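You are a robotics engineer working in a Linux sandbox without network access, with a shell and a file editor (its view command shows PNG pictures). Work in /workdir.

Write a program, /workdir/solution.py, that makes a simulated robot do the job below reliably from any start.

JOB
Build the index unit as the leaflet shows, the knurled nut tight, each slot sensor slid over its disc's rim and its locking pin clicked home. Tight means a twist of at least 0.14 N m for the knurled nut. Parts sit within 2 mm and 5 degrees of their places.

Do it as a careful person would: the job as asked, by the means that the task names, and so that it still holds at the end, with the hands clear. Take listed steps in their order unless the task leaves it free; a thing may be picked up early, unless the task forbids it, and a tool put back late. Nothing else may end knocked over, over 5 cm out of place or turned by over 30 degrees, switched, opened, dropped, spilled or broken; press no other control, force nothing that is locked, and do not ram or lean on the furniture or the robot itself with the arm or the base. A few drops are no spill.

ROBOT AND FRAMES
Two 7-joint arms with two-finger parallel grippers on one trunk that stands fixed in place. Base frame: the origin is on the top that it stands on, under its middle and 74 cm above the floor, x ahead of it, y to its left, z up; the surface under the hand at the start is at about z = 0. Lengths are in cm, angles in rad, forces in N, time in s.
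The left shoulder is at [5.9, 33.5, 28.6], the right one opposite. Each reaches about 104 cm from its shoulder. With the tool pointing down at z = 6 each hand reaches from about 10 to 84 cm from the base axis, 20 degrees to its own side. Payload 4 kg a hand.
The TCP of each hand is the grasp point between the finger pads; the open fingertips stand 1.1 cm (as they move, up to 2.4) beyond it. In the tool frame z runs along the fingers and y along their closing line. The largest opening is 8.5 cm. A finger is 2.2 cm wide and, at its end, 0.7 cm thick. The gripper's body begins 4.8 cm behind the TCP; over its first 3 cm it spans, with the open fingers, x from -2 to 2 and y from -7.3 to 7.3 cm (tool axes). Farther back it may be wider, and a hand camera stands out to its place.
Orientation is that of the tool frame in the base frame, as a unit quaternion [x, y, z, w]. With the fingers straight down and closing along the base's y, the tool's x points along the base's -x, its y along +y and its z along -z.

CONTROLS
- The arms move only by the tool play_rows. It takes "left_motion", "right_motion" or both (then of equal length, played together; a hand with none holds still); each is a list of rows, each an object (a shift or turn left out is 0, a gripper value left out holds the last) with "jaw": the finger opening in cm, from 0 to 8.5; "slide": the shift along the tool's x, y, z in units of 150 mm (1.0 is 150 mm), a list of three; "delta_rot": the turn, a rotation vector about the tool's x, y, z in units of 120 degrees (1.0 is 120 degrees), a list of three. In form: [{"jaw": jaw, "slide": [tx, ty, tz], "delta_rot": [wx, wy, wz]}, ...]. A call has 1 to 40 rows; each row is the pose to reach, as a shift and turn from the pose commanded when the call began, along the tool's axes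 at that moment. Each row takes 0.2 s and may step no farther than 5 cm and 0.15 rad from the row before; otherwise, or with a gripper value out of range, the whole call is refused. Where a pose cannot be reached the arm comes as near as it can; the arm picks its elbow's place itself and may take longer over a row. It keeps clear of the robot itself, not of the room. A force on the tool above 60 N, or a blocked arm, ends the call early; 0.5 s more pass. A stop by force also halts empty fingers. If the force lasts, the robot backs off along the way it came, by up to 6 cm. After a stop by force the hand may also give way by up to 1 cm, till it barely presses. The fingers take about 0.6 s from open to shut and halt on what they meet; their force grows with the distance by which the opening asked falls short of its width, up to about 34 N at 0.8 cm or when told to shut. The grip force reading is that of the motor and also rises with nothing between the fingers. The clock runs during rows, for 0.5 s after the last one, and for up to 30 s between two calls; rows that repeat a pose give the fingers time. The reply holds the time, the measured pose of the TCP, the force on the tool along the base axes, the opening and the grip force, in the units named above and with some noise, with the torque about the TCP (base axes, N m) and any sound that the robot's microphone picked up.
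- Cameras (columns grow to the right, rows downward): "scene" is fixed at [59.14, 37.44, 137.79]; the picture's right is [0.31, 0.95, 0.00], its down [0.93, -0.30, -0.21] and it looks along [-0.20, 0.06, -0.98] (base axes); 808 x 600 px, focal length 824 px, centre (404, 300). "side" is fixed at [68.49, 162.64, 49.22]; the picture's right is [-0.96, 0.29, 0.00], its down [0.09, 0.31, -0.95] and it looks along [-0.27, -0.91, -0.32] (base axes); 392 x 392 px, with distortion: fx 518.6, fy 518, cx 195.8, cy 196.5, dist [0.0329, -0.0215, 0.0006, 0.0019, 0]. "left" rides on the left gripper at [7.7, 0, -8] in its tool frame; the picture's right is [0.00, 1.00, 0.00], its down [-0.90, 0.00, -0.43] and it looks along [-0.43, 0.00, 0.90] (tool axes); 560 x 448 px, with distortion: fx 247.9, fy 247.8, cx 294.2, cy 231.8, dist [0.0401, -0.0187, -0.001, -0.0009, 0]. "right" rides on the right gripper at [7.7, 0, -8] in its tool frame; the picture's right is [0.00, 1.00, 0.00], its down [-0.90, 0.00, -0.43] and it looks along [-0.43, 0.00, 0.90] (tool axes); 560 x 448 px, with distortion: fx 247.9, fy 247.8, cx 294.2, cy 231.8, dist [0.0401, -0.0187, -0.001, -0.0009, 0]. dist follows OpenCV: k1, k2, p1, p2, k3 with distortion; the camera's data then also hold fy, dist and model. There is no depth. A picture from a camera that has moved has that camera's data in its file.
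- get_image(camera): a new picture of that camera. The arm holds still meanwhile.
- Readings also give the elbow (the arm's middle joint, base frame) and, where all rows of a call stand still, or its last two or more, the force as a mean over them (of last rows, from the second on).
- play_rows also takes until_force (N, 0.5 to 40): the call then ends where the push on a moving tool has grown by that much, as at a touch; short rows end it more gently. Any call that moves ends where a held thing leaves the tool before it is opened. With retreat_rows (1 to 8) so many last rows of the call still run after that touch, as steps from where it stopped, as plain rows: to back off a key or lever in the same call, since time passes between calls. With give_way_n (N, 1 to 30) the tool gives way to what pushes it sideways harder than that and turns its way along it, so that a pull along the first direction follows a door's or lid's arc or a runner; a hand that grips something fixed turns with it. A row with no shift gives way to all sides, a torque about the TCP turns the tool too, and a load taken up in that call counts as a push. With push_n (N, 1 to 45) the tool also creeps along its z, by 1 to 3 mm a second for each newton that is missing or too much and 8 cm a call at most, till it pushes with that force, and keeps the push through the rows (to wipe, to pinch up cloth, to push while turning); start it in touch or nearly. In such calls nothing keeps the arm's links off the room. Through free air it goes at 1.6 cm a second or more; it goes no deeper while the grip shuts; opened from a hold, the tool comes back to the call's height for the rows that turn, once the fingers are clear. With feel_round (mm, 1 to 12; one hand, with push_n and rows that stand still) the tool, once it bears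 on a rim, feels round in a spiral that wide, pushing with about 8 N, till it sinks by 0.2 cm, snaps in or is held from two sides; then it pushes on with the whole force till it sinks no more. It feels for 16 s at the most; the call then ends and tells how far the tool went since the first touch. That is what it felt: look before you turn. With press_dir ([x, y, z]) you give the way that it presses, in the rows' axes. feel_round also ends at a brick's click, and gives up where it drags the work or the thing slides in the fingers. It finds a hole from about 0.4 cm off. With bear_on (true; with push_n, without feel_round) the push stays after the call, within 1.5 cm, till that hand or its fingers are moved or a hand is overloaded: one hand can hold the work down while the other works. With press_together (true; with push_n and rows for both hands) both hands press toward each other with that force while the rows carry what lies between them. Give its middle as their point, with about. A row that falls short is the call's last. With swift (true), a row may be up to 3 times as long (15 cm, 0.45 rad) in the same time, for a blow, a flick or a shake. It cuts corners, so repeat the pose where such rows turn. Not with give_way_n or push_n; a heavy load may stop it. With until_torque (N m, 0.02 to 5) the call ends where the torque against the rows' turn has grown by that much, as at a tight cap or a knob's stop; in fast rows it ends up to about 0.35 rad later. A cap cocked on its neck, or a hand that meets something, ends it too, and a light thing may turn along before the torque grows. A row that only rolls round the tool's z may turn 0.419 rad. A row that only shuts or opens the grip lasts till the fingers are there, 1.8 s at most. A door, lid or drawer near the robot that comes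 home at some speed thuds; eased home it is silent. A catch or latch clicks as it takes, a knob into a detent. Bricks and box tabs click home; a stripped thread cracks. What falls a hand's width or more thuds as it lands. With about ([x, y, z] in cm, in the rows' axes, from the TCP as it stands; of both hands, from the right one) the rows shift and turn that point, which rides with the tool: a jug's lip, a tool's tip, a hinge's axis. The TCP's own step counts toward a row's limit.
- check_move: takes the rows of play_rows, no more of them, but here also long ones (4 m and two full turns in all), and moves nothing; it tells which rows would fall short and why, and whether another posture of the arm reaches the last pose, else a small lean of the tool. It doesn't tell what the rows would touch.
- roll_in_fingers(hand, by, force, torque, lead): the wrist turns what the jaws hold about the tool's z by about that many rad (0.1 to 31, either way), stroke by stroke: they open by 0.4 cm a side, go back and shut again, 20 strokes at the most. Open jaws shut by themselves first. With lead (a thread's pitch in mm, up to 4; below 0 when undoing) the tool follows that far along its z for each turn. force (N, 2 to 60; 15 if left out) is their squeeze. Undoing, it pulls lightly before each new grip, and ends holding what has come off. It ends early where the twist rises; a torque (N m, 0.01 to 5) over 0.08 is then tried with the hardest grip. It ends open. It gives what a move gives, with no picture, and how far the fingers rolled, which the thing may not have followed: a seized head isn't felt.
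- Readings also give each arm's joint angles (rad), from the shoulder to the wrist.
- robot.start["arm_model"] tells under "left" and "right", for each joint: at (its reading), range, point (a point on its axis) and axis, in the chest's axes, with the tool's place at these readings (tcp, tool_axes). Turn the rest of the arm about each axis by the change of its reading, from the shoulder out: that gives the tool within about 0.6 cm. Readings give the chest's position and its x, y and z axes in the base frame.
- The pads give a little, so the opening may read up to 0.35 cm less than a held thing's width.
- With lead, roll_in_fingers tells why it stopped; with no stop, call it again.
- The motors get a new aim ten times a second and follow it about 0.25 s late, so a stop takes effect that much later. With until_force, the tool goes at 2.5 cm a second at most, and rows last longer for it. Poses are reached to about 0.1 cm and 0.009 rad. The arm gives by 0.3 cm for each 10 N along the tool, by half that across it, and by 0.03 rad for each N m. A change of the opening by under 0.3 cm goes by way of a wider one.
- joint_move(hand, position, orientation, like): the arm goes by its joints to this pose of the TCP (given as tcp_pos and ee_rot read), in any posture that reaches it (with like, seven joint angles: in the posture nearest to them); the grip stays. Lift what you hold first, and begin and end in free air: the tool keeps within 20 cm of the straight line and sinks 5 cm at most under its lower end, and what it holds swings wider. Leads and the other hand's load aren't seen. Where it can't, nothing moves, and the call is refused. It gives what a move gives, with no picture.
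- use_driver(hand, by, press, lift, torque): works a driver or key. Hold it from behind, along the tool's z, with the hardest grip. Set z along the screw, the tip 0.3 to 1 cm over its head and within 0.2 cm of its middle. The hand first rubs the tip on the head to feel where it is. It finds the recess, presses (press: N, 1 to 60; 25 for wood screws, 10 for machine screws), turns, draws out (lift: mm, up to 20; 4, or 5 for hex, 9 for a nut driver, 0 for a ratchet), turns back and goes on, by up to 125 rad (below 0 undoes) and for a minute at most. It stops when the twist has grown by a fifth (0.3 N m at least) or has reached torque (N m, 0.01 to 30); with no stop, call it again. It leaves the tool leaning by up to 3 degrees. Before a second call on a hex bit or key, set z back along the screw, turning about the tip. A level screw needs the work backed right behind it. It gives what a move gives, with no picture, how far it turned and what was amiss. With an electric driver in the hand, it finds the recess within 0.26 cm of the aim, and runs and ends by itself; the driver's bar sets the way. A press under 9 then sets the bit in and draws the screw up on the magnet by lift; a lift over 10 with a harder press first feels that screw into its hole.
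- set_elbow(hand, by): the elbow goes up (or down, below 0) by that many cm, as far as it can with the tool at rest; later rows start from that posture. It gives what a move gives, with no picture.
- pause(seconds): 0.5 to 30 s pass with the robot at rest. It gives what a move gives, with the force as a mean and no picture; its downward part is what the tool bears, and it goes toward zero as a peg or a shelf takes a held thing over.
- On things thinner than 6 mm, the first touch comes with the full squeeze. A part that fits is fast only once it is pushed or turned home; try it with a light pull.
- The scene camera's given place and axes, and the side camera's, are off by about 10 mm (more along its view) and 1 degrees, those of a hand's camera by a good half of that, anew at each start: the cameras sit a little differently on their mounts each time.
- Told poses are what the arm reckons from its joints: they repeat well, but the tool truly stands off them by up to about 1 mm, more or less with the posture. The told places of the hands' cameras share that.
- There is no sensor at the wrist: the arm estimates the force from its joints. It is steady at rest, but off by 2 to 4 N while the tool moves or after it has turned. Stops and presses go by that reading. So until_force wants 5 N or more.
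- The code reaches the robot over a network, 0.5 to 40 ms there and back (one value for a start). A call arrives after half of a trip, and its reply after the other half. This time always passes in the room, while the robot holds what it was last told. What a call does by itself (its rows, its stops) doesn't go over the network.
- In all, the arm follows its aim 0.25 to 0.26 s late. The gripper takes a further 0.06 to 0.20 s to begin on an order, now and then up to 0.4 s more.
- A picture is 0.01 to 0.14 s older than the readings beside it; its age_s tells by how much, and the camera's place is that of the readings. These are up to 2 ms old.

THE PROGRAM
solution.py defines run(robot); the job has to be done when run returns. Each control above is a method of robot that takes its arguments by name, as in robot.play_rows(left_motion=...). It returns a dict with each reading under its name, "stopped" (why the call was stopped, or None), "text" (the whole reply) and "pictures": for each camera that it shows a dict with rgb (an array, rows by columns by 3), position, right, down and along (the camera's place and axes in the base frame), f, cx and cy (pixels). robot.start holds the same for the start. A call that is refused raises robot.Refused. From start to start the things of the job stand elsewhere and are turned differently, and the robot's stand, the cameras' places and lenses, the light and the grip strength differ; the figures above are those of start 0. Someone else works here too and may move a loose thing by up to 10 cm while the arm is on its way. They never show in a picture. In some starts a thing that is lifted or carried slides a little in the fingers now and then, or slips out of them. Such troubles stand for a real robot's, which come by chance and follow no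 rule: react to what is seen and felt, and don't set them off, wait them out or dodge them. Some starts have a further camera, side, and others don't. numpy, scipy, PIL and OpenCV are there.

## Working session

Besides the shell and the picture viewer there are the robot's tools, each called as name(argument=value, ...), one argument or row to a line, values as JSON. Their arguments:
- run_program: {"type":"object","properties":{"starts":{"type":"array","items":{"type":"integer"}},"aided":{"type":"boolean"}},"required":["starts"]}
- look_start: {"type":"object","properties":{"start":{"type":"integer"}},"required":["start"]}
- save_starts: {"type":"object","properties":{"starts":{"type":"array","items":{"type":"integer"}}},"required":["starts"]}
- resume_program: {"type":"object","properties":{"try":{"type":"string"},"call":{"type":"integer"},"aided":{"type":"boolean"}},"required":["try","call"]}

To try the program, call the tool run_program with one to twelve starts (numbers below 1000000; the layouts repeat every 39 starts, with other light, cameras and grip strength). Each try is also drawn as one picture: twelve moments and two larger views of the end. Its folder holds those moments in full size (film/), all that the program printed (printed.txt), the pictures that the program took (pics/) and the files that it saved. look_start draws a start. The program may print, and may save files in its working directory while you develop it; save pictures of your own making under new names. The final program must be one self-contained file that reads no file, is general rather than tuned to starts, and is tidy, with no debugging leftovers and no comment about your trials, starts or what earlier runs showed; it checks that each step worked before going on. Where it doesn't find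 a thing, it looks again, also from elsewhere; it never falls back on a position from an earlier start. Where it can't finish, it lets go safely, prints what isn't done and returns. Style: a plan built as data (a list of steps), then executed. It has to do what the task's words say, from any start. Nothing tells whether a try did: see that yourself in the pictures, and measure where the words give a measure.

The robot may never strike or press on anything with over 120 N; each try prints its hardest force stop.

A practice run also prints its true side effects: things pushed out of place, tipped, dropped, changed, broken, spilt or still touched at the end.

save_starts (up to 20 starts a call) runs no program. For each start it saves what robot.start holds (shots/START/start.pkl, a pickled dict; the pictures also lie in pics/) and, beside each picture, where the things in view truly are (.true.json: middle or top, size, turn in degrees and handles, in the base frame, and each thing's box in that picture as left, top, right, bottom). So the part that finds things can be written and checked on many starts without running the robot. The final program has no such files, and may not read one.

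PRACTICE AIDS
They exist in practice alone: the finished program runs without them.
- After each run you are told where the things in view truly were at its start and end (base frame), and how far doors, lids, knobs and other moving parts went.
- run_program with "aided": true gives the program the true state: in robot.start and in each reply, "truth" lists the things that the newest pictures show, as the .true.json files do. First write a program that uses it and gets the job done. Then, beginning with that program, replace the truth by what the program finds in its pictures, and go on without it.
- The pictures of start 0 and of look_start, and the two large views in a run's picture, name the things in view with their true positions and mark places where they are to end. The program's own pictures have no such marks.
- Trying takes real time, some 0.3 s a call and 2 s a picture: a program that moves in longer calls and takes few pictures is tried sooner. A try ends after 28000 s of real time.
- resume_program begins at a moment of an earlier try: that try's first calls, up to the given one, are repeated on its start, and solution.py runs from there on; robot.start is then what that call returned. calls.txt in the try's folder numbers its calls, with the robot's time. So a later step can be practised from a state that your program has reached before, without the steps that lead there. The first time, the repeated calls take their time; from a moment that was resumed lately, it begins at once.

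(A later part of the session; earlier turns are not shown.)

```bash
cd /workdir && ls && ls src dev runs 2>/dev/null | head -150 && wc -l src/*.py
```

```text
dev
pics
runs
shots
solution.py
src
start0
tab.py
tab2.py
dev:
M0.npy
a1.py
a2.py
a3.py
a4.py
a5.py
a6.py
all.sh
ba0.py
ba1.py
base0.py
base1.py
brief.sh
build.sh
cal0.npy
cal_survey.pkl
calls.sh
dims.py
ed.py
lay.py
lib.py
log.sh
m2.py
m3.py
m4.py
m5.py
mock.py
par.sh
sheet.py
slides.py
sum.sh
survey0.py
t1.py
t10.py
t11.py
t12.py
t13.py
t14.py
t15.py
t16.py
t17.py
t18.py
t19.py
t2.py
t20.py
t21.py
t22.py
t23.py
t24.py
t25.py
t26.py
t27.py
t28.py
t3.py
t4.py
t5.py
t6.py
t7.py
t8.py
t9.py
two.sh
util.py
v1.py
v2.py
v3.py
wrap.py
x1.py
x2.py

runs:
003_start4
004_start0
005_start0
006_start0
007_start0
008_start0
009_start0
010_start0
011_start0
012_start0
013_start0
014_start0
015_start0
016_start0
017_start0
018_start0
019_start0
020_start0
021_start0
022_start0
023_start0
024_start0
025_start0
025_start12
025_start17
025_start23
025_start26
025_start29
025_start30
025_start31
025_start34
025_start35
025_start37
025_start7
026_start12
027_start25
028_start25
029_start25
030_start20
030_start25
031_start20
031_start25
032_start25
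033_start20
033_start25
034_start25
035_start25
036_start25
037_start0
037_start13
037_start17
037_start29
037_start30
037_start31
037_start35
037_start37
037_start4
037_start7
038_start1
038_start2
038_start3
038_start5
038_start6
038_start8
039_start1
039_start2
039_start3
039_start5
039_start6
039_start9
040_start13
040_start35
041_start17
041_start2
041_start29
041_start30
041_start31
041_start37
041_start7
   93 src/10_geometry.py
   98 src/20_shapes.py
   54 src/25_things.py
   41 src/28_hand.py
  362 src/30_vision.py
   77 src/40_chain.py
  110 src/50_arm.py
  208 src/60_bench.py
  554 src/70_job.py
 1597 total
```

```bash
cd /workdir && cat src/70_job.py
```

```text
# ------------------------------------------------------------------- parts

class Part(NamedTuple):
    name: str
    shape: Shape
    kind: str  # ring, rod, pin and nut fit at any turn; keyed has a D bore; a sensor slides along its channel
    seat: np.ndarray  # its place on the plate
    entry: float  # how far above its seat it may first meet something
    width: float  # across the grip
    grip: float  # the fingertips' height above its foot
    push: float = 9  # the force that seats it, N


class Grip(NamedTuple):
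    tool: np.ndarray
    width: float
    opening: float


PARTS = [
    Part('bearing', BEARING, 'ring', pose(z=1.7), 0.8, 3.2, 0.95),
    Part('shaft', SHAFT, 'rod', pose(z=1.8), 1.5, 1.15, 3.0),
    Part('pulley', PULLEY, 'keyed', pose(z=4.1), 5.9, 4.0, 0.3),
    Part('slotted disc', SLOTTED_DISC, 'keyed', pose(z=5.9), 4.1, 2.4, 0.33),
    Part('spacer', SPACER, 'ring', pose(z=7.0), 3.0, 2.0, 0.2),
    Part('home disc', HOME_DISC, 'keyed', pose(z=8.0), 2.0, 2.4, 0.33),
    Part('nut', NUT, 'nut', pose(z=9.9), 0.1, 2.6, 0.35, 6),
    Part('short sensor', SHORT_SENSOR, 'sensor', pose(3.73, 0, 1.2), 0.3, 2.0, 3.4),
    Part('tall sensor', TALL_SENSOR, 'sensor', pose(-3.73, 0, 1.2, 180), 0.3, 2.0, 4.8),
    Part('first pin', PIN, 'pin', pose(6.1, 0, 0.4), 1.8, 1.5, 2.1, 20),
    Part('second pin', PIN, 'pin', pose(-6.1, 0, 0.4), 1.8, 1.5, 2.1, 20)]
PART = {part.name: part for part in PARTS}
# Colourful parts are found first, so that the plain ones are not taken for them.
FINDING_ORDER = sorted(PARTS, key=lambda part: (part.shape.painted[0].paint in ('steel', 'black'), -part.width))

ATTEMPTS = 8
TILTS = [0, 5, -5, 12, -12, 22, -22, 32, -32, 45, -45, 55, -55, -62]
PAD = 1.1  # half a finger's width
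OPENINGS = 1.4, 0.4  # how much wider than a part the fingers come down round it, with room and without
RUN_IN = 2.5  # how far behind its seat a sensor is set down
STROKE, PITCH, NUT_HOME, NUT_PRESS, PRESS_JAW = 260, 0.125, 9.15, 46, 1.2
NUDGES = [(0, 0)] + [radius * unit(np.radians(angle)) for radius, step in ((0.1, 90), (0.2, 45), (0.32, 30))
                     for angle in range(0, 360, step)]


def slant(tool):
    return 180 - lean(tool)


def standing_handles(part, frame, corner):
    """Where a standing part can be gripped: the pads' middle, the hand's yaws from there, and the width."""
    places = [(0, part.grip, range(0, 360, 15))]
    if part.kind == 'sensor':
        places = [(0.55, part.grip, (0, 180)), (0.9, part.grip, (0, 180)), (-0.15, part.grip + 0.8, (0, 180)),
                  (3.1, 0.35, (0, 180)), (-0.55, part.grip, (90, 270))]
    return [(frame @ pose(x, 0, z + corner), yaws, part.width) for x, z, yaws in places]


def fallen_handles(part, frame, corner):
    """The same for a fallen part: round all of it, or across a stretch of its length."""
    shape, along = part.shape, pose(yaw=heading(frame[:, 2]))
    bites = [(shape.points, range(0, 360, 45) if upside_down(frame) else (90, 270))]
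    for z in [] if upside_down(frame) else [min(part.grip + corner, shape.height), *np.arange(0.5, shape.height, 1.5)]:
        touched = [prism for prism in shape.solids if prism.low - PAD < z < prism.high + PAD]
        bites.append((at_height(np.vstack([prism.corners for prism in touched]), z), (0, 180)))
    for points, yaws in bites:
        points = apply(inverse(along) @ frame, points)
        (x, y, _), width = (points.min(0) + points.max(0)) / 2, np.ptp(points[:, int(0 in yaws)])
        ground = max(shape.heights(frame).min(), points[:, 2].min() - 0.3)
        for room in (0.15, 0.4) * int(width < 7):
            yield along @ pose(x, y, ground + room + corner), yaws, width


def grips(part, frame, tilt):
    """The grips with that tilt on the part. A tilted pad reaches lower, with its corner."""
    corner = PAD * np.abs(unit(np.radians(tilt))).sum()
    for middle, yaws, width in (standing_handles if stands(frame) else fallen_handles)(part, frame, corner):
        for yaw in yaws:
            yield middle @ tool_pose([0, 0, 0], yaw, tilt) @ pose(z=PAD - fingertip(width)), width


class Handler:
    """Finds parts, picks them up and puts them in their places, with the left arm."""

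    def __init__(self, robot):
        self.arm, self.idle_arm = Arm(robot, 'left'), Arm(robot, 'right')
        self.bench = Bench(self.arm)
        self.loose, self.examined = set(PART), set()
        self.sides = cycle([90, -90, 60, -120, 120, -60])  # the hand's yaws for second looks
        self.hold = None  # the held part's pose in the tool's frame
        self.flat = 0.0  # the shaft's turn on the plate

    def plate(self):
        return self.bench.frame('plate')

    def wound(self, tool):
        """How far the wrist is wound from the middle of its range."""
        return wrap(heading(-tool[:, 0]) - self.bench.easy_yaw(tool[:, 3]))

    # ---- finding a part

    def guesses(self, part):
        """Frames where the part may be: where it was last, then nearby, then anywhere."""
        bench = self.bench

        def likely(views, area):
            for found in bench.sightings(part.name, part.shape, views, area):
                yield from [frame for score, frame in found[:6] if score > FAIR]
            yield from [frame for score, frame in found[:6] if score > FAINT]

        if part.name in bench.things:
            last = bench.frame(part.name)
            yield last
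            with suppress(OutOfReach):
                views = [view for yaw in (-90, 90) for view in bench.views_over(last[:3, 3] * [1, 1, 0], 28, yaw)]
                yield from likely(views, around(last, 20))
        for yaw in 90, -90:
            yield from likely(bench.survey(yaw), TABLE)

    def over_seat(self, part, views):
        """How well the views show the part on its way into its seat, upright or caught askew."""
        shape, others = part.shape, self.bench.others(part.name)
        heights = np.outer(np.arange(0, part.entry + 0.1, 0.1), [0, 0, 1])
        upright = best_fit(shape, [self.plate() @ part.seat], heights, views, others)
        upright = settle(shape, upright, views, others, rise=0.3)
        askew = settle_askew(shape, upright, views, others)
        return [(odds * likeness(shape, frame, views, others), frame) for odds, frame in ((1, upright), (0.7, askew))]

    def examine(self, part, guess):
        """Looks for the part from close by: its likeness, its frame, and the views.

        It takes a second pair of views unless, at the first look, the part plainly stands there."""
        bench, point = self.bench, apply(guess, part.shape.middle)
        bench.things[part.name] = part.shape, guess
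        first_look = part.name not in self.examined
        self.examined.add(part.name)
        views, area = [], around(shift(point), 5)
        for side in 0, next(self.sides):
            views += bench.views_over(np.r_[point[:2], min(point[2], 5)], 14 + part.shape.height / 2, side)
            stages = bench.sightings(part.name, part.shape, views, area)
            score, frame = next(stages)[0]
            if score > PLAIN and first_look and apart(frame, guess) < 0.6:
                return score, frame, views
        found = [(score, frame)] + self.over_seat(part, views)
        while best_first(found)[0][0] < BEYOND_DOUBT and (more := next(stages, None)):
            found += more
        return *best_first(found)[0], views

    def search(self, part):
        """Notes where the part is; gives the close views that show it."""
        tried = []
        for guess in self.guesses(part):
            if any(apart(guess, other) < 2.5 for other in tried):
                continue
            tried.append(guess)
            try:
                score, frame, views = self.examine(part, guess)
                if score > 0.8 * FAIR and np.hypot(*(frame - guess)[:2, 3]) > 3:
                    score, frame, views = self.examine(part, frame)
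            except OutOfReach:
                continue
            if score > FAIR:
                frame = find_turn(part.shape, frame, views) if part.kind == 'keyed' and stands(frame) else frame
                self.bench.things[part.name] = part.shape, frame
                return views
        raise Stuck(f'the {part.name} was not found')

    def follow_neighbours(self, part, views):
        """Looks for the loose parts that are missing from the views; tells whether any has moved."""
        bench, moved = self.bench, False
        for name in sorted(self.loose & bench.things.keys() - {part.name}):
            if all(bench.is_gone(name, view) for view in views):
                last = bench.frame(name)
                self.search(PART[name])
                moved |= apart(last, bench.frame(name)) > 0.5
        return moved

    # ---- choosing a grip

    def seats(self, part):
        seat = self.plate() @ part.seat
        yaws = {'keyed': [self.flat], 'sensor': [0]}.get(part.kind, range(0, 360, 15))
        return [seat @ pose(yaw=yaw) for yaw in yaws]

    def seat_strain(self, part, tool, width):
        too_steep = slant(tool) > {'nut': 3, 'sensor': 46 if tool[2, 3] > 5.5 else 25}.get(part.kind, 66)
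        if too_steep or abs(width - part.width) > 0.2 or part.kind == 'nut' and abs(self.wound(tool) - STROKE / 2) > 8:
            return np.inf
        strain = self.bench.strain(tool, width + 1, (0, 2, part.entry + 3))
        if part.kind == 'sensor':
            behind = shift(RUN_IN * (self.plate() @ part.seat)[:3, 0]) @ tool
            strain = max(strain, self.bench.strain(behind, width, (0, 3)))
        return strain

    def rests(self, part, postures, heights=(0,)):
        """Free places in front of the plate where a part can be set down and gripped anew."""
        spots = [self.plate() @ pose(x, y) for y, x in grid([-9, -13, -17], [-6, -12, 0, -18, 6, -24])]
        free = [spot for spot in spots if self.arm.chain.spans(tool_pose(spot[:3, 3], 0))
                and clearance(apply(spot, at_height(circle(2.5), 1)), self.bench.others(part.name)).min() > 2.5]
        postures = [part.shape.grounded(shift(-apply(posture, part.shape.middle)) @ posture) for posture in postures]
        return [spot @ pose(z=z, yaw=yaw) @ posture
                for spot in free[:2] for z, yaw in grid(heights, range(0, 360, 30)) for posture in postures]

    def rest_strain(self, part, tool, width):
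        return self.bench.strain(tool, width + 1, (0, 3)) + tool[2, 3]

    def choose(self, part, places, strain, opening):
        """The easiest grip that takes the part to one of the places, and that place; or None."""
        frame, places = self.bench.frame(part.name), np.reshape(places, (-1, 4, 4))
        best, choice, known = np.inf, None, {}
        for tilt in TILTS:
            if choice and abs(tilt) > slant(choice[0].tool) + 13:
                break
            for start, width in grips(part, frame, tilt):
                ends = places @ (inverse(frame) @ start)
                level = (np.abs(ends[:, 2, 1]) < 0.3) & (ends[:, 2, 2] < -0.4)
                if not level.any():
                    continue
                picking = self.bench.strain(start, width + opening, (0, 2, 5, 12)) + slant(start) / 20
                for place, end in zip(places[level], ends[level]):
                    key = tuple(end.round(2).flat)
                    if picking < best and key not in known:
                        known[key] = strain(part, end, width) + slant(end) / 20
                    if picking + known.get(key, 0) < best:
                        best, choice = picking + known[key], (Grip(start, width, width + opening), place)
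        return choice

    def plan_move(self, part):
        """A grip, a place, and whether that is the part's seat.

        Otherwise the part is stood up, or tipped till it falls over by itself, or just brought into the open."""
        frame = self.bench.frame(part.name)
        direct = stands(frame) or part.kind in ('rod', 'pin')
        leaning = [[pose(pitch=pitch)] for pitch in ((0,) if direct else (0, 18, 33))]
        tipped = [pose(pitch=75) @ pose(yaw=spin) for spin in range(0, 360, 45) if upside_down(frame)]
        heights = [0] if stands(frame) else [0, 0.3, 0.6, 0.9]
        for opening in OPENINGS:
            if direct and (choice := self.choose(part, self.seats(part), self.seat_strain, opening)):
                return *choice, True
            for postures in *leaning, tipped, [frame]:
                if choice := self.choose(part, self.rests(part, postures, heights), self.rest_strain, opening):
                    return *choice, False
        raise Trouble(f'the {part.name} cannot be gripped where it is')

    # ---- handling

    def pick(self, part, grip, views):
        """Grips the part; gives the frame where it stands."""
        arm, bench = self.arm, self.bench
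        seen = bench.frame(part.name)
        arm.grip(grip.opening)
        views = [*views, bench.view_from(raised(grip.tool, part.shape.heights(seen).max() + 5 - grip.tool[2, 3]))]
        if not bench.shows(part.name, views[-1]):
            raise Trouble(f'the {part.name} is no longer there')
        frame = settle(part.shape, seen, views, bench.others(part.name), rise=0.3)
        if stands(frame) and part.kind != 'sensor':
            frame[:3, :3] = seen[:3, :3]
        tool = frame @ inverse(seen) @ grip.tool
        if stands(frame) and part.kind == 'keyed':
            frame = find_turn(part.shape, frame, views)
        if not arm.line(tool, 0.5, until_force=10) and apart(arm.aim, tool) > 0.3:
            raise Trouble(f'the fingers met something above the {part.name}')
        arm.grip(0)
        if abs(arm.jaw() - grip.width) > 0.4:
            raise Trouble(f'the fingers missed the {part.name}')
        self.hold = inverse(arm.tool()) @ frame
        self.hold[1, 3] = (inverse(tool) @ frame)[1, 3]
        del bench.things[part.name]
        return frame

    def carry(self, part, place):
        """Brings the held part to just above the place."""
        self.bench.load = at_height(apply(self.hold, part.shape.points), 0.1)
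        self.bench.travel(raised(place, 1.5) @ inverse(self.hold))
        self.bench.load = self.bench.load[:0]

    def check_hold(self, part):
        """Sees how the part sits in the fingers by now."""
        if self.arm.jaw() < 0.3:
            raise Trouble(f'the {part.name} slipped out')
        self.hold = held_pose(part.shape, self.hold, self.bench.view(), part.width > 2 * PAD)

    def lower(self, place, height, force):
        """Lowers the held part from that height till it bears; tells how far above the place it stays."""
        tool = place @ inverse(self.hold)
        self.arm.line(raised(tool, height), 0.5)
        self.arm.line(raised(tool, -0.2 - force / 20), 0.15, until_force=force)
        return self.arm.tool()[2, 3] - tool[2, 3]

    def set_down(self, part, place):
        self.carry(part, place)
        self.check_hold(part)
        self.lower(place, 0.6, 6)

    def put_back(self, part, home):
        """Sets the held part down where it came from, else on a free place, else right under the hand."""
        arm = self.arm
        for place in [home] + self.rests(part, [home]):
            with suppress(OutOfReach):
                if np.isfinite(self.rest_strain(part, place @ inverse(self.hold), arm.jaw())):
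                    return self.set_down(part, place)
        arm.line(raised(arm.aim, -part.shape.heights(arm.aim @ self.hold).min()), 0.3, until_force=7)

    def let_go(self, part):
        arm, bench = self.arm, self.bench
        if self.hold is not None:
            bench.things[part.name] = part.shape, arm.tool() @ self.hold
        self.hold, bench.load = None, bench.load[:0]
        arm.line(arm.tool())
        arm.grip(min(max(part.width, arm.jaw()) + 1, 8.5))
        arm.lift(max(part.shape.heights(bench.frame(part.name)).max() + 5 - arm.aim[2, 3], 1))

    def tries(self, part):
        """Small shifts and turns with which to feel for the way in."""
        turns = [side * angle for angle in range(12, 181, 12) for side in (1, -1)] * (part.kind == 'keyed')
        shifts, turns = [shift(nudge) for nudge in NUDGES], [pose(yaw=angle) for angle in turns]
        return shifts[:1] + turns[:2] + shifts[:5] + turns[2:] + shifts[5:]

    def insert(self, part, seat):
        arm, gap = self.arm, part.entry
        self.carry(part, raised(seat, part.entry))
        for attempt in self.tries(part):
            if np.isinf(self.bench.strain(seat @ attempt @ inverse(self.hold), part.width, [gap + 0.3])):
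                continue
            self.check_hold(part)
            arm.sounds = ''
            gap = self.lower(seat @ attempt, gap + 0.3, part.push)
            if 'snap' in arm.sounds if part.kind == 'pin' else gap < 0.45:
                break
            arm.lift(1 if part.kind == 'pin' else 0.5)
        else:
            raise Trouble(f'the {part.name} did not go in')
        if part.kind == 'keyed':
            self.flat += heading(attempt[:, 0])
        if part.kind == 'nut':
            arm.line(raised(arm.aim, -0.4))
            arm.turn(seat[:, 3], -STROKE, PITCH * STROKE / 360)

    def slide_in(self, part, seat):
        """Feels a rail with the sensor's foot, then for the channel beside it, and slides the sensor to the stop."""
        arm, behind = self.arm, seat @ pose(RUN_IN)
        self.carry(part, raised(behind, part.entry))
        self.check_hold(part)
        rail = self.lower(behind @ pose(y=0.4), part.entry + 0.3, part.push)
        for yaw, y in grid([0, 1.5, -1.5], [0, 0.07, -0.07, 0.14, -0.14, 0.21, -0.21]):
            arm.lift(0.3)
            gap = self.lower(behind @ pose(y=y, yaw=yaw), rail + 0.3, part.push)
            if gap < rail - 0.11:
                break
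        else:
            raise Trouble(f'the {part.name} did not drop into its channel')
        in_channel = pose(0, y, gap - 0.08, yaw) @ inverse(self.hold)
        arm.line(behind @ in_channel)
        arm.line(seat @ pose(-0.2) @ in_channel, 0.2, until_force=18)
        if (inverse(seat) @ arm.tool() @ self.hold)[0, 3] > 0.35:
            arm.line(behind @ in_channel, 0.3)
            raise Trouble(f'the {part.name} did not slide home')

    def move(self, part):
        """Takes the part to its seat, or only to where it can be gripped better; tells whether it sits."""
        bench, views = self.bench, self.search(part)
        if apart(bench.frame(part.name), self.plate() @ part.seat) < 0.3 and lean(bench.frame(part.name)) < 5:
            return True
        if self.follow_neighbours(part, views):
            views = self.search(part)
        grip, place, seated = self.plan_move(part)
        deliver = self.set_down if not seated else self.slide_in if part.kind == 'sensor' else self.insert
        try:
            home = self.pick(part, grip, views)
            try:
                deliver(part, place)
            except Trouble:
                if self.arm.jaw() > 0.3:
                    self.put_back(part, home)
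                raise
        except Trouble:
            self.let_go(part)
            raise
        self.let_go(part)
        bench.things[part.name] = part.shape, place
        return seated and bench.sits_square(part.name, bench.view())

    def fit(self, name):
        if not any(self.move(PART[name]) for _ in range(5)):
            raise Trouble(f'no grip takes the {name} to its place')
        self.loose.remove(name)


# --------------------------------------------------------------------- job

class Builder(Handler):
    """The steps of the job."""

    def make_room(self):
        for arm, height in (self.arm, SURVEY_HEIGHT), (self.idle_arm, 40):
            arm.line(raised(arm.aim, height - arm.aim[2, 3]))
        at = self.idle_arm.chain.at
        if not self.idle_arm.sweep(np.array([at[0], -0.3, 0, 1.7, 0, 1.74, at[6]])):
            raise Trouble('the idle arm did not get out of the way')

    def look_around(self):
        self.bench.get_bearings(FINDING_ORDER)

    def views_round(self, height):
        """Views of the axis from all sides, with the fingertips at that height."""
        self.arm.grip(6)
        return [self.bench.view_from(self.over_nut(height, 6, wound)) for wound in range(-144, 145, 72)]

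    def find_flat(self):
        seat, views = self.plate() @ PART['shaft'].seat, self.views_round(6.5)
        self.flat = heading((inverse(seat) @ find_turn(SHAFT, settle(SHAFT, seat, views, rise=0.3), views))[:, 0])

    def over_nut(self, height, jaw, wound=STROKE / 2):
        """The tool's pose on the axis with the fingertips at that height above the plate's foot."""
        point = apply(self.plate(), [0, 0, height + fingertip(jaw)])
        return tool_pose(point, self.bench.easy_yaw(point) + wound)

    def hover(self, tool, jaw):
        """Brings the open hand to just above that pose on the axis; on the axis it only rolls."""
        arm = self.arm
        if np.hypot(*(arm.aim - tool)[:2, 3]) < 0.7 and slant(arm.aim) < 3:
            arm.line(raised(arm.aim, tool[2, 3] + 2.5 - arm.aim[2, 3]))
            arm.turn(arm.aim[:, 3], self.wound(tool) - self.wound(arm.aim), pace=20)
            arm.lift_elbow()
        else:
            self.bench.travel(raised(tool, 4))
        arm.line(raised(tool, 2.5), jaw=jaw)

    def turn_nut(self, height, angle, push):
        """One stroke with the fingers round the nut, whose foot is at that height."""
        arm, nut = self.arm, PART['nut']
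        start = self.over_nut(height + nut.grip, nut.width, -angle / 2)
        self.hover(start, 6)
        arm.line(start, 1, until_force=10)
        arm.grip(0)
        if abs(arm.jaw() - nut.width) < 0.4:
            arm.line(raised(start, -push / 20))
            arm.turn(start[:, 3], angle, -PITCH * angle / 360 * (push > 0))
            arm.line(raised(arm.aim, push / 20))
        arm.grip(6)
        arm.line(raised(arm.aim, 2.5))

    def nut_gap(self):
        """Feels how far the nut stands above its seat."""
        top = self.over_nut(NUT_HOME + NUT.height, PRESS_JAW)
        self.hover(top, PRESS_JAW)
        self.arm.line(raised(top, -0.8), 0.12, until_force=8)
        gap = self.arm.tool()[2, 3] - top[2, 3]
        self.arm.line(raised(top, 2))
        return gap

    def run_nut_down(self):
        """Turns the nut till it sinks no more. The push keeps the shaft from turning along."""
        gap, lead = self.nut_gap(), PITCH * STROKE / 360
        while True:
            for left in np.arange(max(gap, 0), -lead, -lead):
                self.turn_nut(NUT_HOME + max(left, 0), -STROKE, 8)
            before, gap = gap, self.nut_gap()
            if before - gap < lead / 2:
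                break
        if abs(gap) > 0.3:
            raise Trouble('the nut does not run down its thread')
        self.bench.things['nut'] = NUT, self.plate() @ pose(z=NUT_HOME)

    def notch_angle(self):
        seat, views = self.plate() @ PART['home disc'].seat, self.views_round(15.5)
        others = self.bench.others('home disc')
        frame = find_notch(settle(HOME_DISC, seat, views, others, rise=0.3), views, others)
        return heading((inverse(seat) @ frame)[:, 0])

    def tighten_nut(self):
        """Pressing on the nut brakes the shaft in its bearing, while the fingertips turn the nut.

        The brake holds more than the twist that is asked for, so the nut is tight once it drags the discs along."""
        arm, top = self.arm, self.over_nut(NUT_HOME + NUT.height, PRESS_JAW)
        before = self.notch_angle()
        self.hover(top, PRESS_JAW)
        arm.line(raised(top, 0.3))
        idle, lead, presses = arm.reading('contact_force')[2], np.array([0, 0, -1.0]), []
        for angle in [0, 0, *range(0, 161, 20)]:
            steady = arm.line(shift(lead) @ turned(top, top[:, 3], -angle), 0.25)
            presses.append(arm.reading('contact_force')[2] - idle)
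            lead += np.r_[(top - arm.tool())[:2, 3] / 2, (presses[-1] - NUT_PRESS) / 25] if steady else [0, 0, 0.1]
            lead = np.clip(lead, [-0.5, -0.5, -2.8], 0.5)
            if arm.jaw() > PRESS_JAW + 0.6:
                break
        arm.lift(2 - lead[2], 0.3)
        if np.median(presses) < NUT_PRESS - 4 or wrap(before - self.notch_angle()) < 45:
            self.turn_nut(NUT_HOME, -90, 8)
            raise Trouble('the nut did not drag the braked shaft along')

    def aim_notch(self, tolerance, share):
        """Turns the stack by that share of the notch's error; a disc may also be off within its bore's play."""
        for _ in range(5):
            angle = self.notch_angle()
            if abs(angle) < tolerance:
                return
            self.turn_nut(NUT_HOME, -share * angle, 0)
        raise Trouble('the notch does not face the stripe')

    def inspect(self, *names):
        views = self.views_round(17)
        for name in names:
            if sum(self.bench.shows(name, view) for view in views) < 2:
                raise Trouble(f'the {name} is no longer in its place')

    def withdraw(self):
        self.arm.lift(SURVEY_HEIGHT - self.arm.aim[2, 3], 2)


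PLAN = [
    ('make room', Builder.make_room),
    ('find the parts', Builder.look_around),
    ('put the bearing into its housing', Builder.fit, 'bearing'),
    ('put the shaft into the bearing', Builder.fit, 'shaft'),
    ("find the shaft's flat", Builder.find_flat),
    ('put the pulley on the shaft', Builder.fit, 'pulley'),
    ('put the slotted disc on the shaft', Builder.fit, 'slotted disc'),
    ('put the spacer on the shaft', Builder.fit, 'spacer'),
    ('put the home disc on the shaft', Builder.fit, 'home disc'),
    ('set the nut on the thread', Builder.fit, 'nut'),
    ('run the nut down', Builder.run_nut_down),
    ('tighten the nut', Builder.tighten_nut),
    ('turn the notch toward the stripe', Builder.aim_notch, 2, 1),
    ('slide the short sensor in', Builder.fit, 'short sensor'),
    ('slide the tall sensor in', Builder.fit, 'tall sensor'),
    ('pin the short sensor', Builder.fit, 'first pin'),
    ('pin the tall sensor', Builder.fit, 'second pin'),
    ('check the notch', Builder.aim_notch, 3.5, 0.6),
    ('check the unit', Builder.inspect, 'nut', 'short sensor', 'tall sensor', 'first pin', 'second pin'),
    ('take the hand away', Builder.withdraw)]


def carry_out(builder, step, arguments):
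    """Tries a step till it works."""
    for _ in range(ATTEMPTS):
        try:
            return step(builder, *arguments)
        except Trouble as trouble:
            last = trouble
    raise Stuck(last)


def run(robot):
    builder = Builder(robot)
    for number, (_, step, *arguments) in enumerate(PLAN):
        try:
            carry_out(builder, step, arguments)
        except Stuck as reason:
            print(f'Stopped, since {reason}. Not done:', '; '.join(title for title, *_ in PLAN[number:]))
            return
    print('The index unit is built.')
```

```bash
cd /workdir && cat src/10_geometry.py src/28_hand.py src/40_chain.py src/50_arm.py
```

```text
from contextlib import suppress
from functools import lru_cache
from itertools import cycle
from typing import NamedTuple

import cv2
import numpy as np
from scipy.ndimage import gaussian_filter1d, median_filter
from scipy.optimize import least_squares
from scipy.spatial.transform import Rotation


# ---------------------------------------------------------------- geometry

def pose(x=0.0, y=0.0, z=0.0, yaw=0.0, pitch=0.0, roll=0.0):
    """A 4 x 4 pose: turned about z, then about its own y and x."""
    yaw, pitch, roll = np.radians([yaw, pitch, roll])
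    return twist([x, y, z, 0, 0, yaw]) @ twist([0, 0, 0, 0, pitch, 0]) @ twist([0, 0, 0, roll, 0, 0])


def shift(vector):
    matrix = np.eye(4)
    matrix[:len(vector), 3] = vector
    return matrix


def raised(frame, height):
    return shift([0, 0, height]) @ frame


def twist(vector):
    """The pose for a shift and a rotation vector (rad), six numbers in all."""
    matrix = shift(vector[:3])
    matrix[:3, :3] = cv2.Rodrigues(np.array(vector[3:], float))[0]
    return matrix


def untwist(frame):
    return np.r_[frame[:3, 3], Rotation.from_matrix(frame[:3, :3]).as_rotvec()]


def inverse(frame):
    return np.linalg.inv(frame)


def apply(frame, points):
    return np.asarray(points) @ frame[:3, :3].T + frame[:3, 3]


def heading(vector):
    return np.degrees(np.arctan2(vector[1], vector[0]))


def lean(frame):
    return np.degrees(np.arccos(np.clip(frame[2, 2], -1, 1)))


def stands(frame):
    return lean(frame) < 35


def upside_down(frame):
    return lean(frame) > 145


def wrap(angle, period=360):
    return (angle + period / 2) % period - period / 2


def tool_pose(point, yaw, tilt=0.0):
    """Fingers down and the camera looking toward yaw; tilt swings the fingers that way too."""
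    return pose(*point, yaw, 180 - tilt)


def grid(*axes):
    return np.stack(np.meshgrid(*axes, indexing='ij'), -1).reshape(-1, len(axes))


def at_height(points, height):
    return np.c_[points, np.full(len(points), height)]


def unit(angles):
    return np.stack([np.cos(angles), np.sin(angles)], -1)


def turned(frame, centre, angle):
    """The frame after a turn about the upright line through centre."""
    return pose(*centre[:3], angle) @ shift(-centre[:3]) @ frame


def apart(frame, other):
    return np.linalg.norm(frame[:3, 3] - other[:3, 3])


# -------------------------------------------------------------------- hand

def fingertip(jaw):
    """How far the fingertips stand beyond the TCP; they swing on links."""
    return np.sqrt(5.75 ** 2 - (jaw / 2 - 0.55) ** 2) - 3.33


def section(xs, ys, z):
    return at_height(grid(xs, ys), z)


def fingers(jaw):
    """Both fingers in the tool's frame, as blocks of eight corners."""
    inner, tip = jaw / 2, fingertip(jaw)
    profile = [(1.1, inner, inner + 0.75, tip), (1.1, inner, inner + 1.4, tip - 3.75),
               (1.95, inner + 0.3, inner + 3.1, tip - 5.3), (2, jaw / 4, 6.8, -6.4)]
    return [np.vstack([section([-x, x], [side * near, side * far], z) for x, near, far, z in ends])
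            for side in (-1, 1) for ends in zip(profile, profile[1:])]


def block(xs, ys, zs):
    return grid(zs, xs, ys)[:, [1, 2, 0]]


PALM = block([-2.2, 2.2], [-6.8, 6.8], [-6.9, -10])
HOUSINGS = [block([-3.8, 3.8], [-4.2, 4.2], [-7.8, -36]), block([3.5, 10.6], [-2, 2], [-7.6, -12.5]),
            block([-6.3, 0], [-3, 3], [-9.5, -14]), block([0, 8.5], [-4.5, 4.5], [-15, -19])]


@lru_cache
def hand_points(jaw):
    """Points that fill the hand, each with the distance that it is to keep from things."""
    filled = []
    for corners in fingers(jaw) + [PALM] + HOUSINGS:
        spacing = min(0.3 + 0.12 * (fingertip(jaw) - corners[:, 2].mean()), 2)
        shares = [np.linspace([1, 0], [0, 1], int(size / spacing) + 2) for size in np.ptp(corners, axis=0)[[2, 0, 1]]]
        filled.append(np.einsum('ai,bj,ck,ijkd', *shares, corners.reshape(2, 2, 2, 3)).reshape(-1, 3))
    points = np.vstack(filled)
    return np.c_[points, np.minimum(0.03 + 0.05 * (fingertip(jaw) - points[:, 2]), 0.6)]


# -------------------------------------------------------------- kinematics

class Chain:
    """Forward and inverse kinematics of one arm, from the model that the robot tells."""

    LIMIT_MARGINS = np.array([0.1, 0.1, 0.1, 0.04, 0.1, 0.05, 0.3])

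    def __init__(self, start, side):
        model = start['arm_model'][side]
        chest = shift(start['chest position'])
        chest[:3, :3] = np.transpose(start['chest axes'])
        tool = shift(model['tcp'])
        tool[:3, :3] = Rotation.from_matrix(np.transpose(model['tool_axes'])).as_matrix()
        self.tool = chest @ tool
        self.at = np.array(model['at'])
        self.axes = np.array(model['axis']) @ chest[:3, :3].T
        self.points = apply(chest, model['point'])
        self.low = np.array(model['range'])[:, 0] + self.LIMIT_MARGINS
        self.high = np.array(model['range'])[:, 1] - self.LIMIT_MARGINS
        self.shoulder = np.r_[self.points[0, :2], self.points[1, 2]]
        ends = [self.shoulder, self.points[3], self.points[5], self.tool[:3, 3]]
        self.upper, self.fore, self.hand = np.linalg.norm(np.diff(ends, axis=0), axis=1)

    def forward(self, joints):
        """The tool's pose and its Jacobian."""
        moved, axes, points = np.eye(4), [], []
        for axis, point, angle in zip(self.axes, self.points, joints - self.at):
            axes.append(moved[:3, :3] @ axis)
            points.append(apply(moved, point))
            moved = moved @ twist(np.r_[point, axis * angle]) @ shift(-point)
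        tool = moved @ self.tool
        return tool, np.hstack([np.cross(axes, tool[:3, 3] - points), axes]).T

    def wrist(self, tool):
        return tool[:3, 3] - self.hand * tool[:3, 2] - self.shoulder

    def elbow_bend(self, tool):
        span = np.sum(self.wrist(tool) ** 2) - self.upper ** 2 - self.fore ** 2
        return np.arccos(np.clip(span / (2 * self.upper * self.fore), -1, 1))

    def spans(self, tool):
        return 0.3 < self.elbow_bend(tool) < self.high[3]

    def posture(self, goal):
        """Rough joint angles for a tool pose, elbow up and wrist unflipped."""
        wrist, bend = self.wrist(goal), self.elbow_bend(goal)
        reach = np.hypot(*wrist[:2])
        upper = np.arctan2(reach, wrist[2]) - np.arctan2(
            self.fore * np.sin(bend), self.upper + self.fore * np.cos(bend))
        fingers = np.pi - np.arctan2(goal[:2, 2] @ wrist[:2] / reach, -goal[2, 2])
        swing = np.radians(heading(wrist)) * self.axes[0, 2]
        joints = np.array([swing, upper, 0, bend, 0, fingers - upper - bend, 0])
        joints[6] = np.radians(heading((inverse(self.forward(joints)[0]) @ goal)[:, 0]))
        return joints

    def solve(self, goal, near=None):
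        """Joint angles for a tool pose, elbow up; None if there are none.

        Going on from the angles near, it may use up most of the margins at the limits."""
        if near is None and not self.spans(goal):
            return None
        joints, slack = (self.posture(goal), 0) if near is None else (near, 0.7 * self.LIMIT_MARGINS)
        low, high, scale = self.low - slack, self.high + slack, np.array([1, 1, 1, 30, 30, 30])
        for _ in range(25):
            joints = np.clip(joints, low, high)
            tool, jacobian = self.forward(joints)
            error = np.r_[goal[:3, 3] - tool[:3, 3], untwist(goal @ inverse(tool))[3:]] * scale
            if np.linalg.norm(error) < 0.05:
                return joints
            step, free = np.zeros(7), jacobian * scale[:, None]
            for _ in range(3):
                free = free * ~((step < 0) & (joints <= low) | (step > 0) & (joints >= high))
                step = free.T @ np.linalg.solve(free @ free.T + 4 * np.eye(6), error)
            joints = joints + step / max(1, np.abs(step).max() / 0.3)
        return None


# --------------------------------------------------------------------- arm

class Trouble(Exception):
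    """Something did not go as planned."""


class OutOfReach(Trouble):
    """The arm cannot get to a pose."""


class Stuck(Exception):
    """There is no way to go on."""


class Arm:
    """One arm. It keeps its aim, the pose last commanded, since rows count from there."""

    def __init__(self, robot, side):
        self.robot, self.side, self.chain = robot, side, Chain(robot.start, side)
        self.reply = robot.start
        self.aim = self.tool()
        self.sounds = ''

    def reading(self, name):
        return self.reply[f'{self.side}_{name}']

    def tool(self):
        return twist(np.r_[self.reading('tcp_pos'), Rotation.from_quat(self.reading('ee_rot')).as_rotvec()])

    def jaw(self):
        return self.reading('gripper_width')

    def joints(self):
        return np.array(self.reading('joint angles'))

    def call(self, control, goal, **arguments):
        """Runs a control that is to end at goal; tells whether it ran to its end."""
        try:
            self.reply = control(**arguments)
        except self.robot.Refused as refusal:
            raise OutOfReach(f'a move was refused: {refusal}') from refusal
        self.sounds += str(self.reply.get('heard', ''))
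        short = any('out of reach' in key for key in self.reply)
        self.aim = self.tool() if short or self.reply['stopped'] else goal
        if short:
            raise OutOfReach('the arm fell short of a pose')
        return not self.reply['stopped']

    def play(self, poses, jaw=None, **stops):
        """Goes through the poses; tells whether it got to the last."""
        for first in range(0, len(poses), 20):
            part = poses[first:first + 20]
            steps = [untwist(inverse(self.aim) @ goal) for goal in part]
            rows = [dict(slide=list(step[:3] / 15), delta_rot=list(step[3:] / np.radians(120))) for step in steps]
            if jaw is not None:
                rows[0]['jaw'] = float(jaw)
            if not self.call(self.robot.play_rows, part[-1], **{f'{self.side}_motion': rows}, **stops):
                return False
        return True

    def line(self, goal, pace=2.0, **options):
        step = untwist(inverse(self.aim) @ goal)
        count = int(max(np.linalg.norm(step[:3]) / pace, np.linalg.norm(step[3:]) / 0.1)) + 1
        return self.play([self.aim @ twist(step * (row + 1) / count) for row in range(count)], **options)

    def go_straight(self, goal):
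        return apart(self.aim, goal) < 0.01 or self.line(goal)

    def lift(self, height, pace=1.0):
        """Goes up and clear, in spite of a stop on the way. Only a free hand stands where the arm aims."""
        goal = raised(self.aim, height)
        if not self.line(goal, pace):
            self.line(goal, pace)
        self.aim = self.tool()

    def turn(self, centre, angle, sink=0.0, pace=8.0, **options):
        """Turns about the upright line through centre, sinking as a screw does."""
        shares = np.linspace(0, 1, int(abs(angle) / pace) + 2)[1:]
        return self.play([raised(turned(self.aim, centre, angle * s), -sink * s) for s in shares], **options)

    def grip(self, jaw):
        self.play([self.aim], jaw)

    def swing(self, joints, goal):
        turn = Rotation.from_matrix(goal[:3, :3]).as_quat()
        return self.call(self.robot.joint_move, goal, hand=self.side, position=list(goal[:3, 3]),
                         orientation=list(turn), like=list(joints))

    def sweep(self, joints, goal=None):
        """Goes straight to these joint angles. If that tips what it holds, the arm does it only by rows."""
        goal = self.chain.forward(joints)[0] if goal is None else goal
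        try:
            return self.swing(joints, goal)
        except OutOfReach:
            count = int(np.abs(joints - self.joints()) @ [20, 20, 10, 15, 8, 8, 8]) + 2
            way = np.linspace(self.joints(), joints, count)[1:-1]
            return self.play([self.chain.forward(angles)[0] for angles in way] + [goal])

    def lift_elbow(self):
        with suppress(self.robot.Refused):
            self.reply = self.robot.set_elbow(hand=self.side, by=30)

    def view(self, camera):
        picture = self.robot.get_image(camera=self.side)['pictures'][self.side]
        axes = Rotation.from_matrix(np.c_[picture['right'], picture['down'], picture['along']])
        tool = twist(np.r_[self.reading('tcp_pos'), axes.as_rotvec()])
        tool[:3, :3] = tool[:3, :3] @ TOLD_MOUNT[:3, :3].T
        return View(picture, tool, self.jaw(), camera)
```

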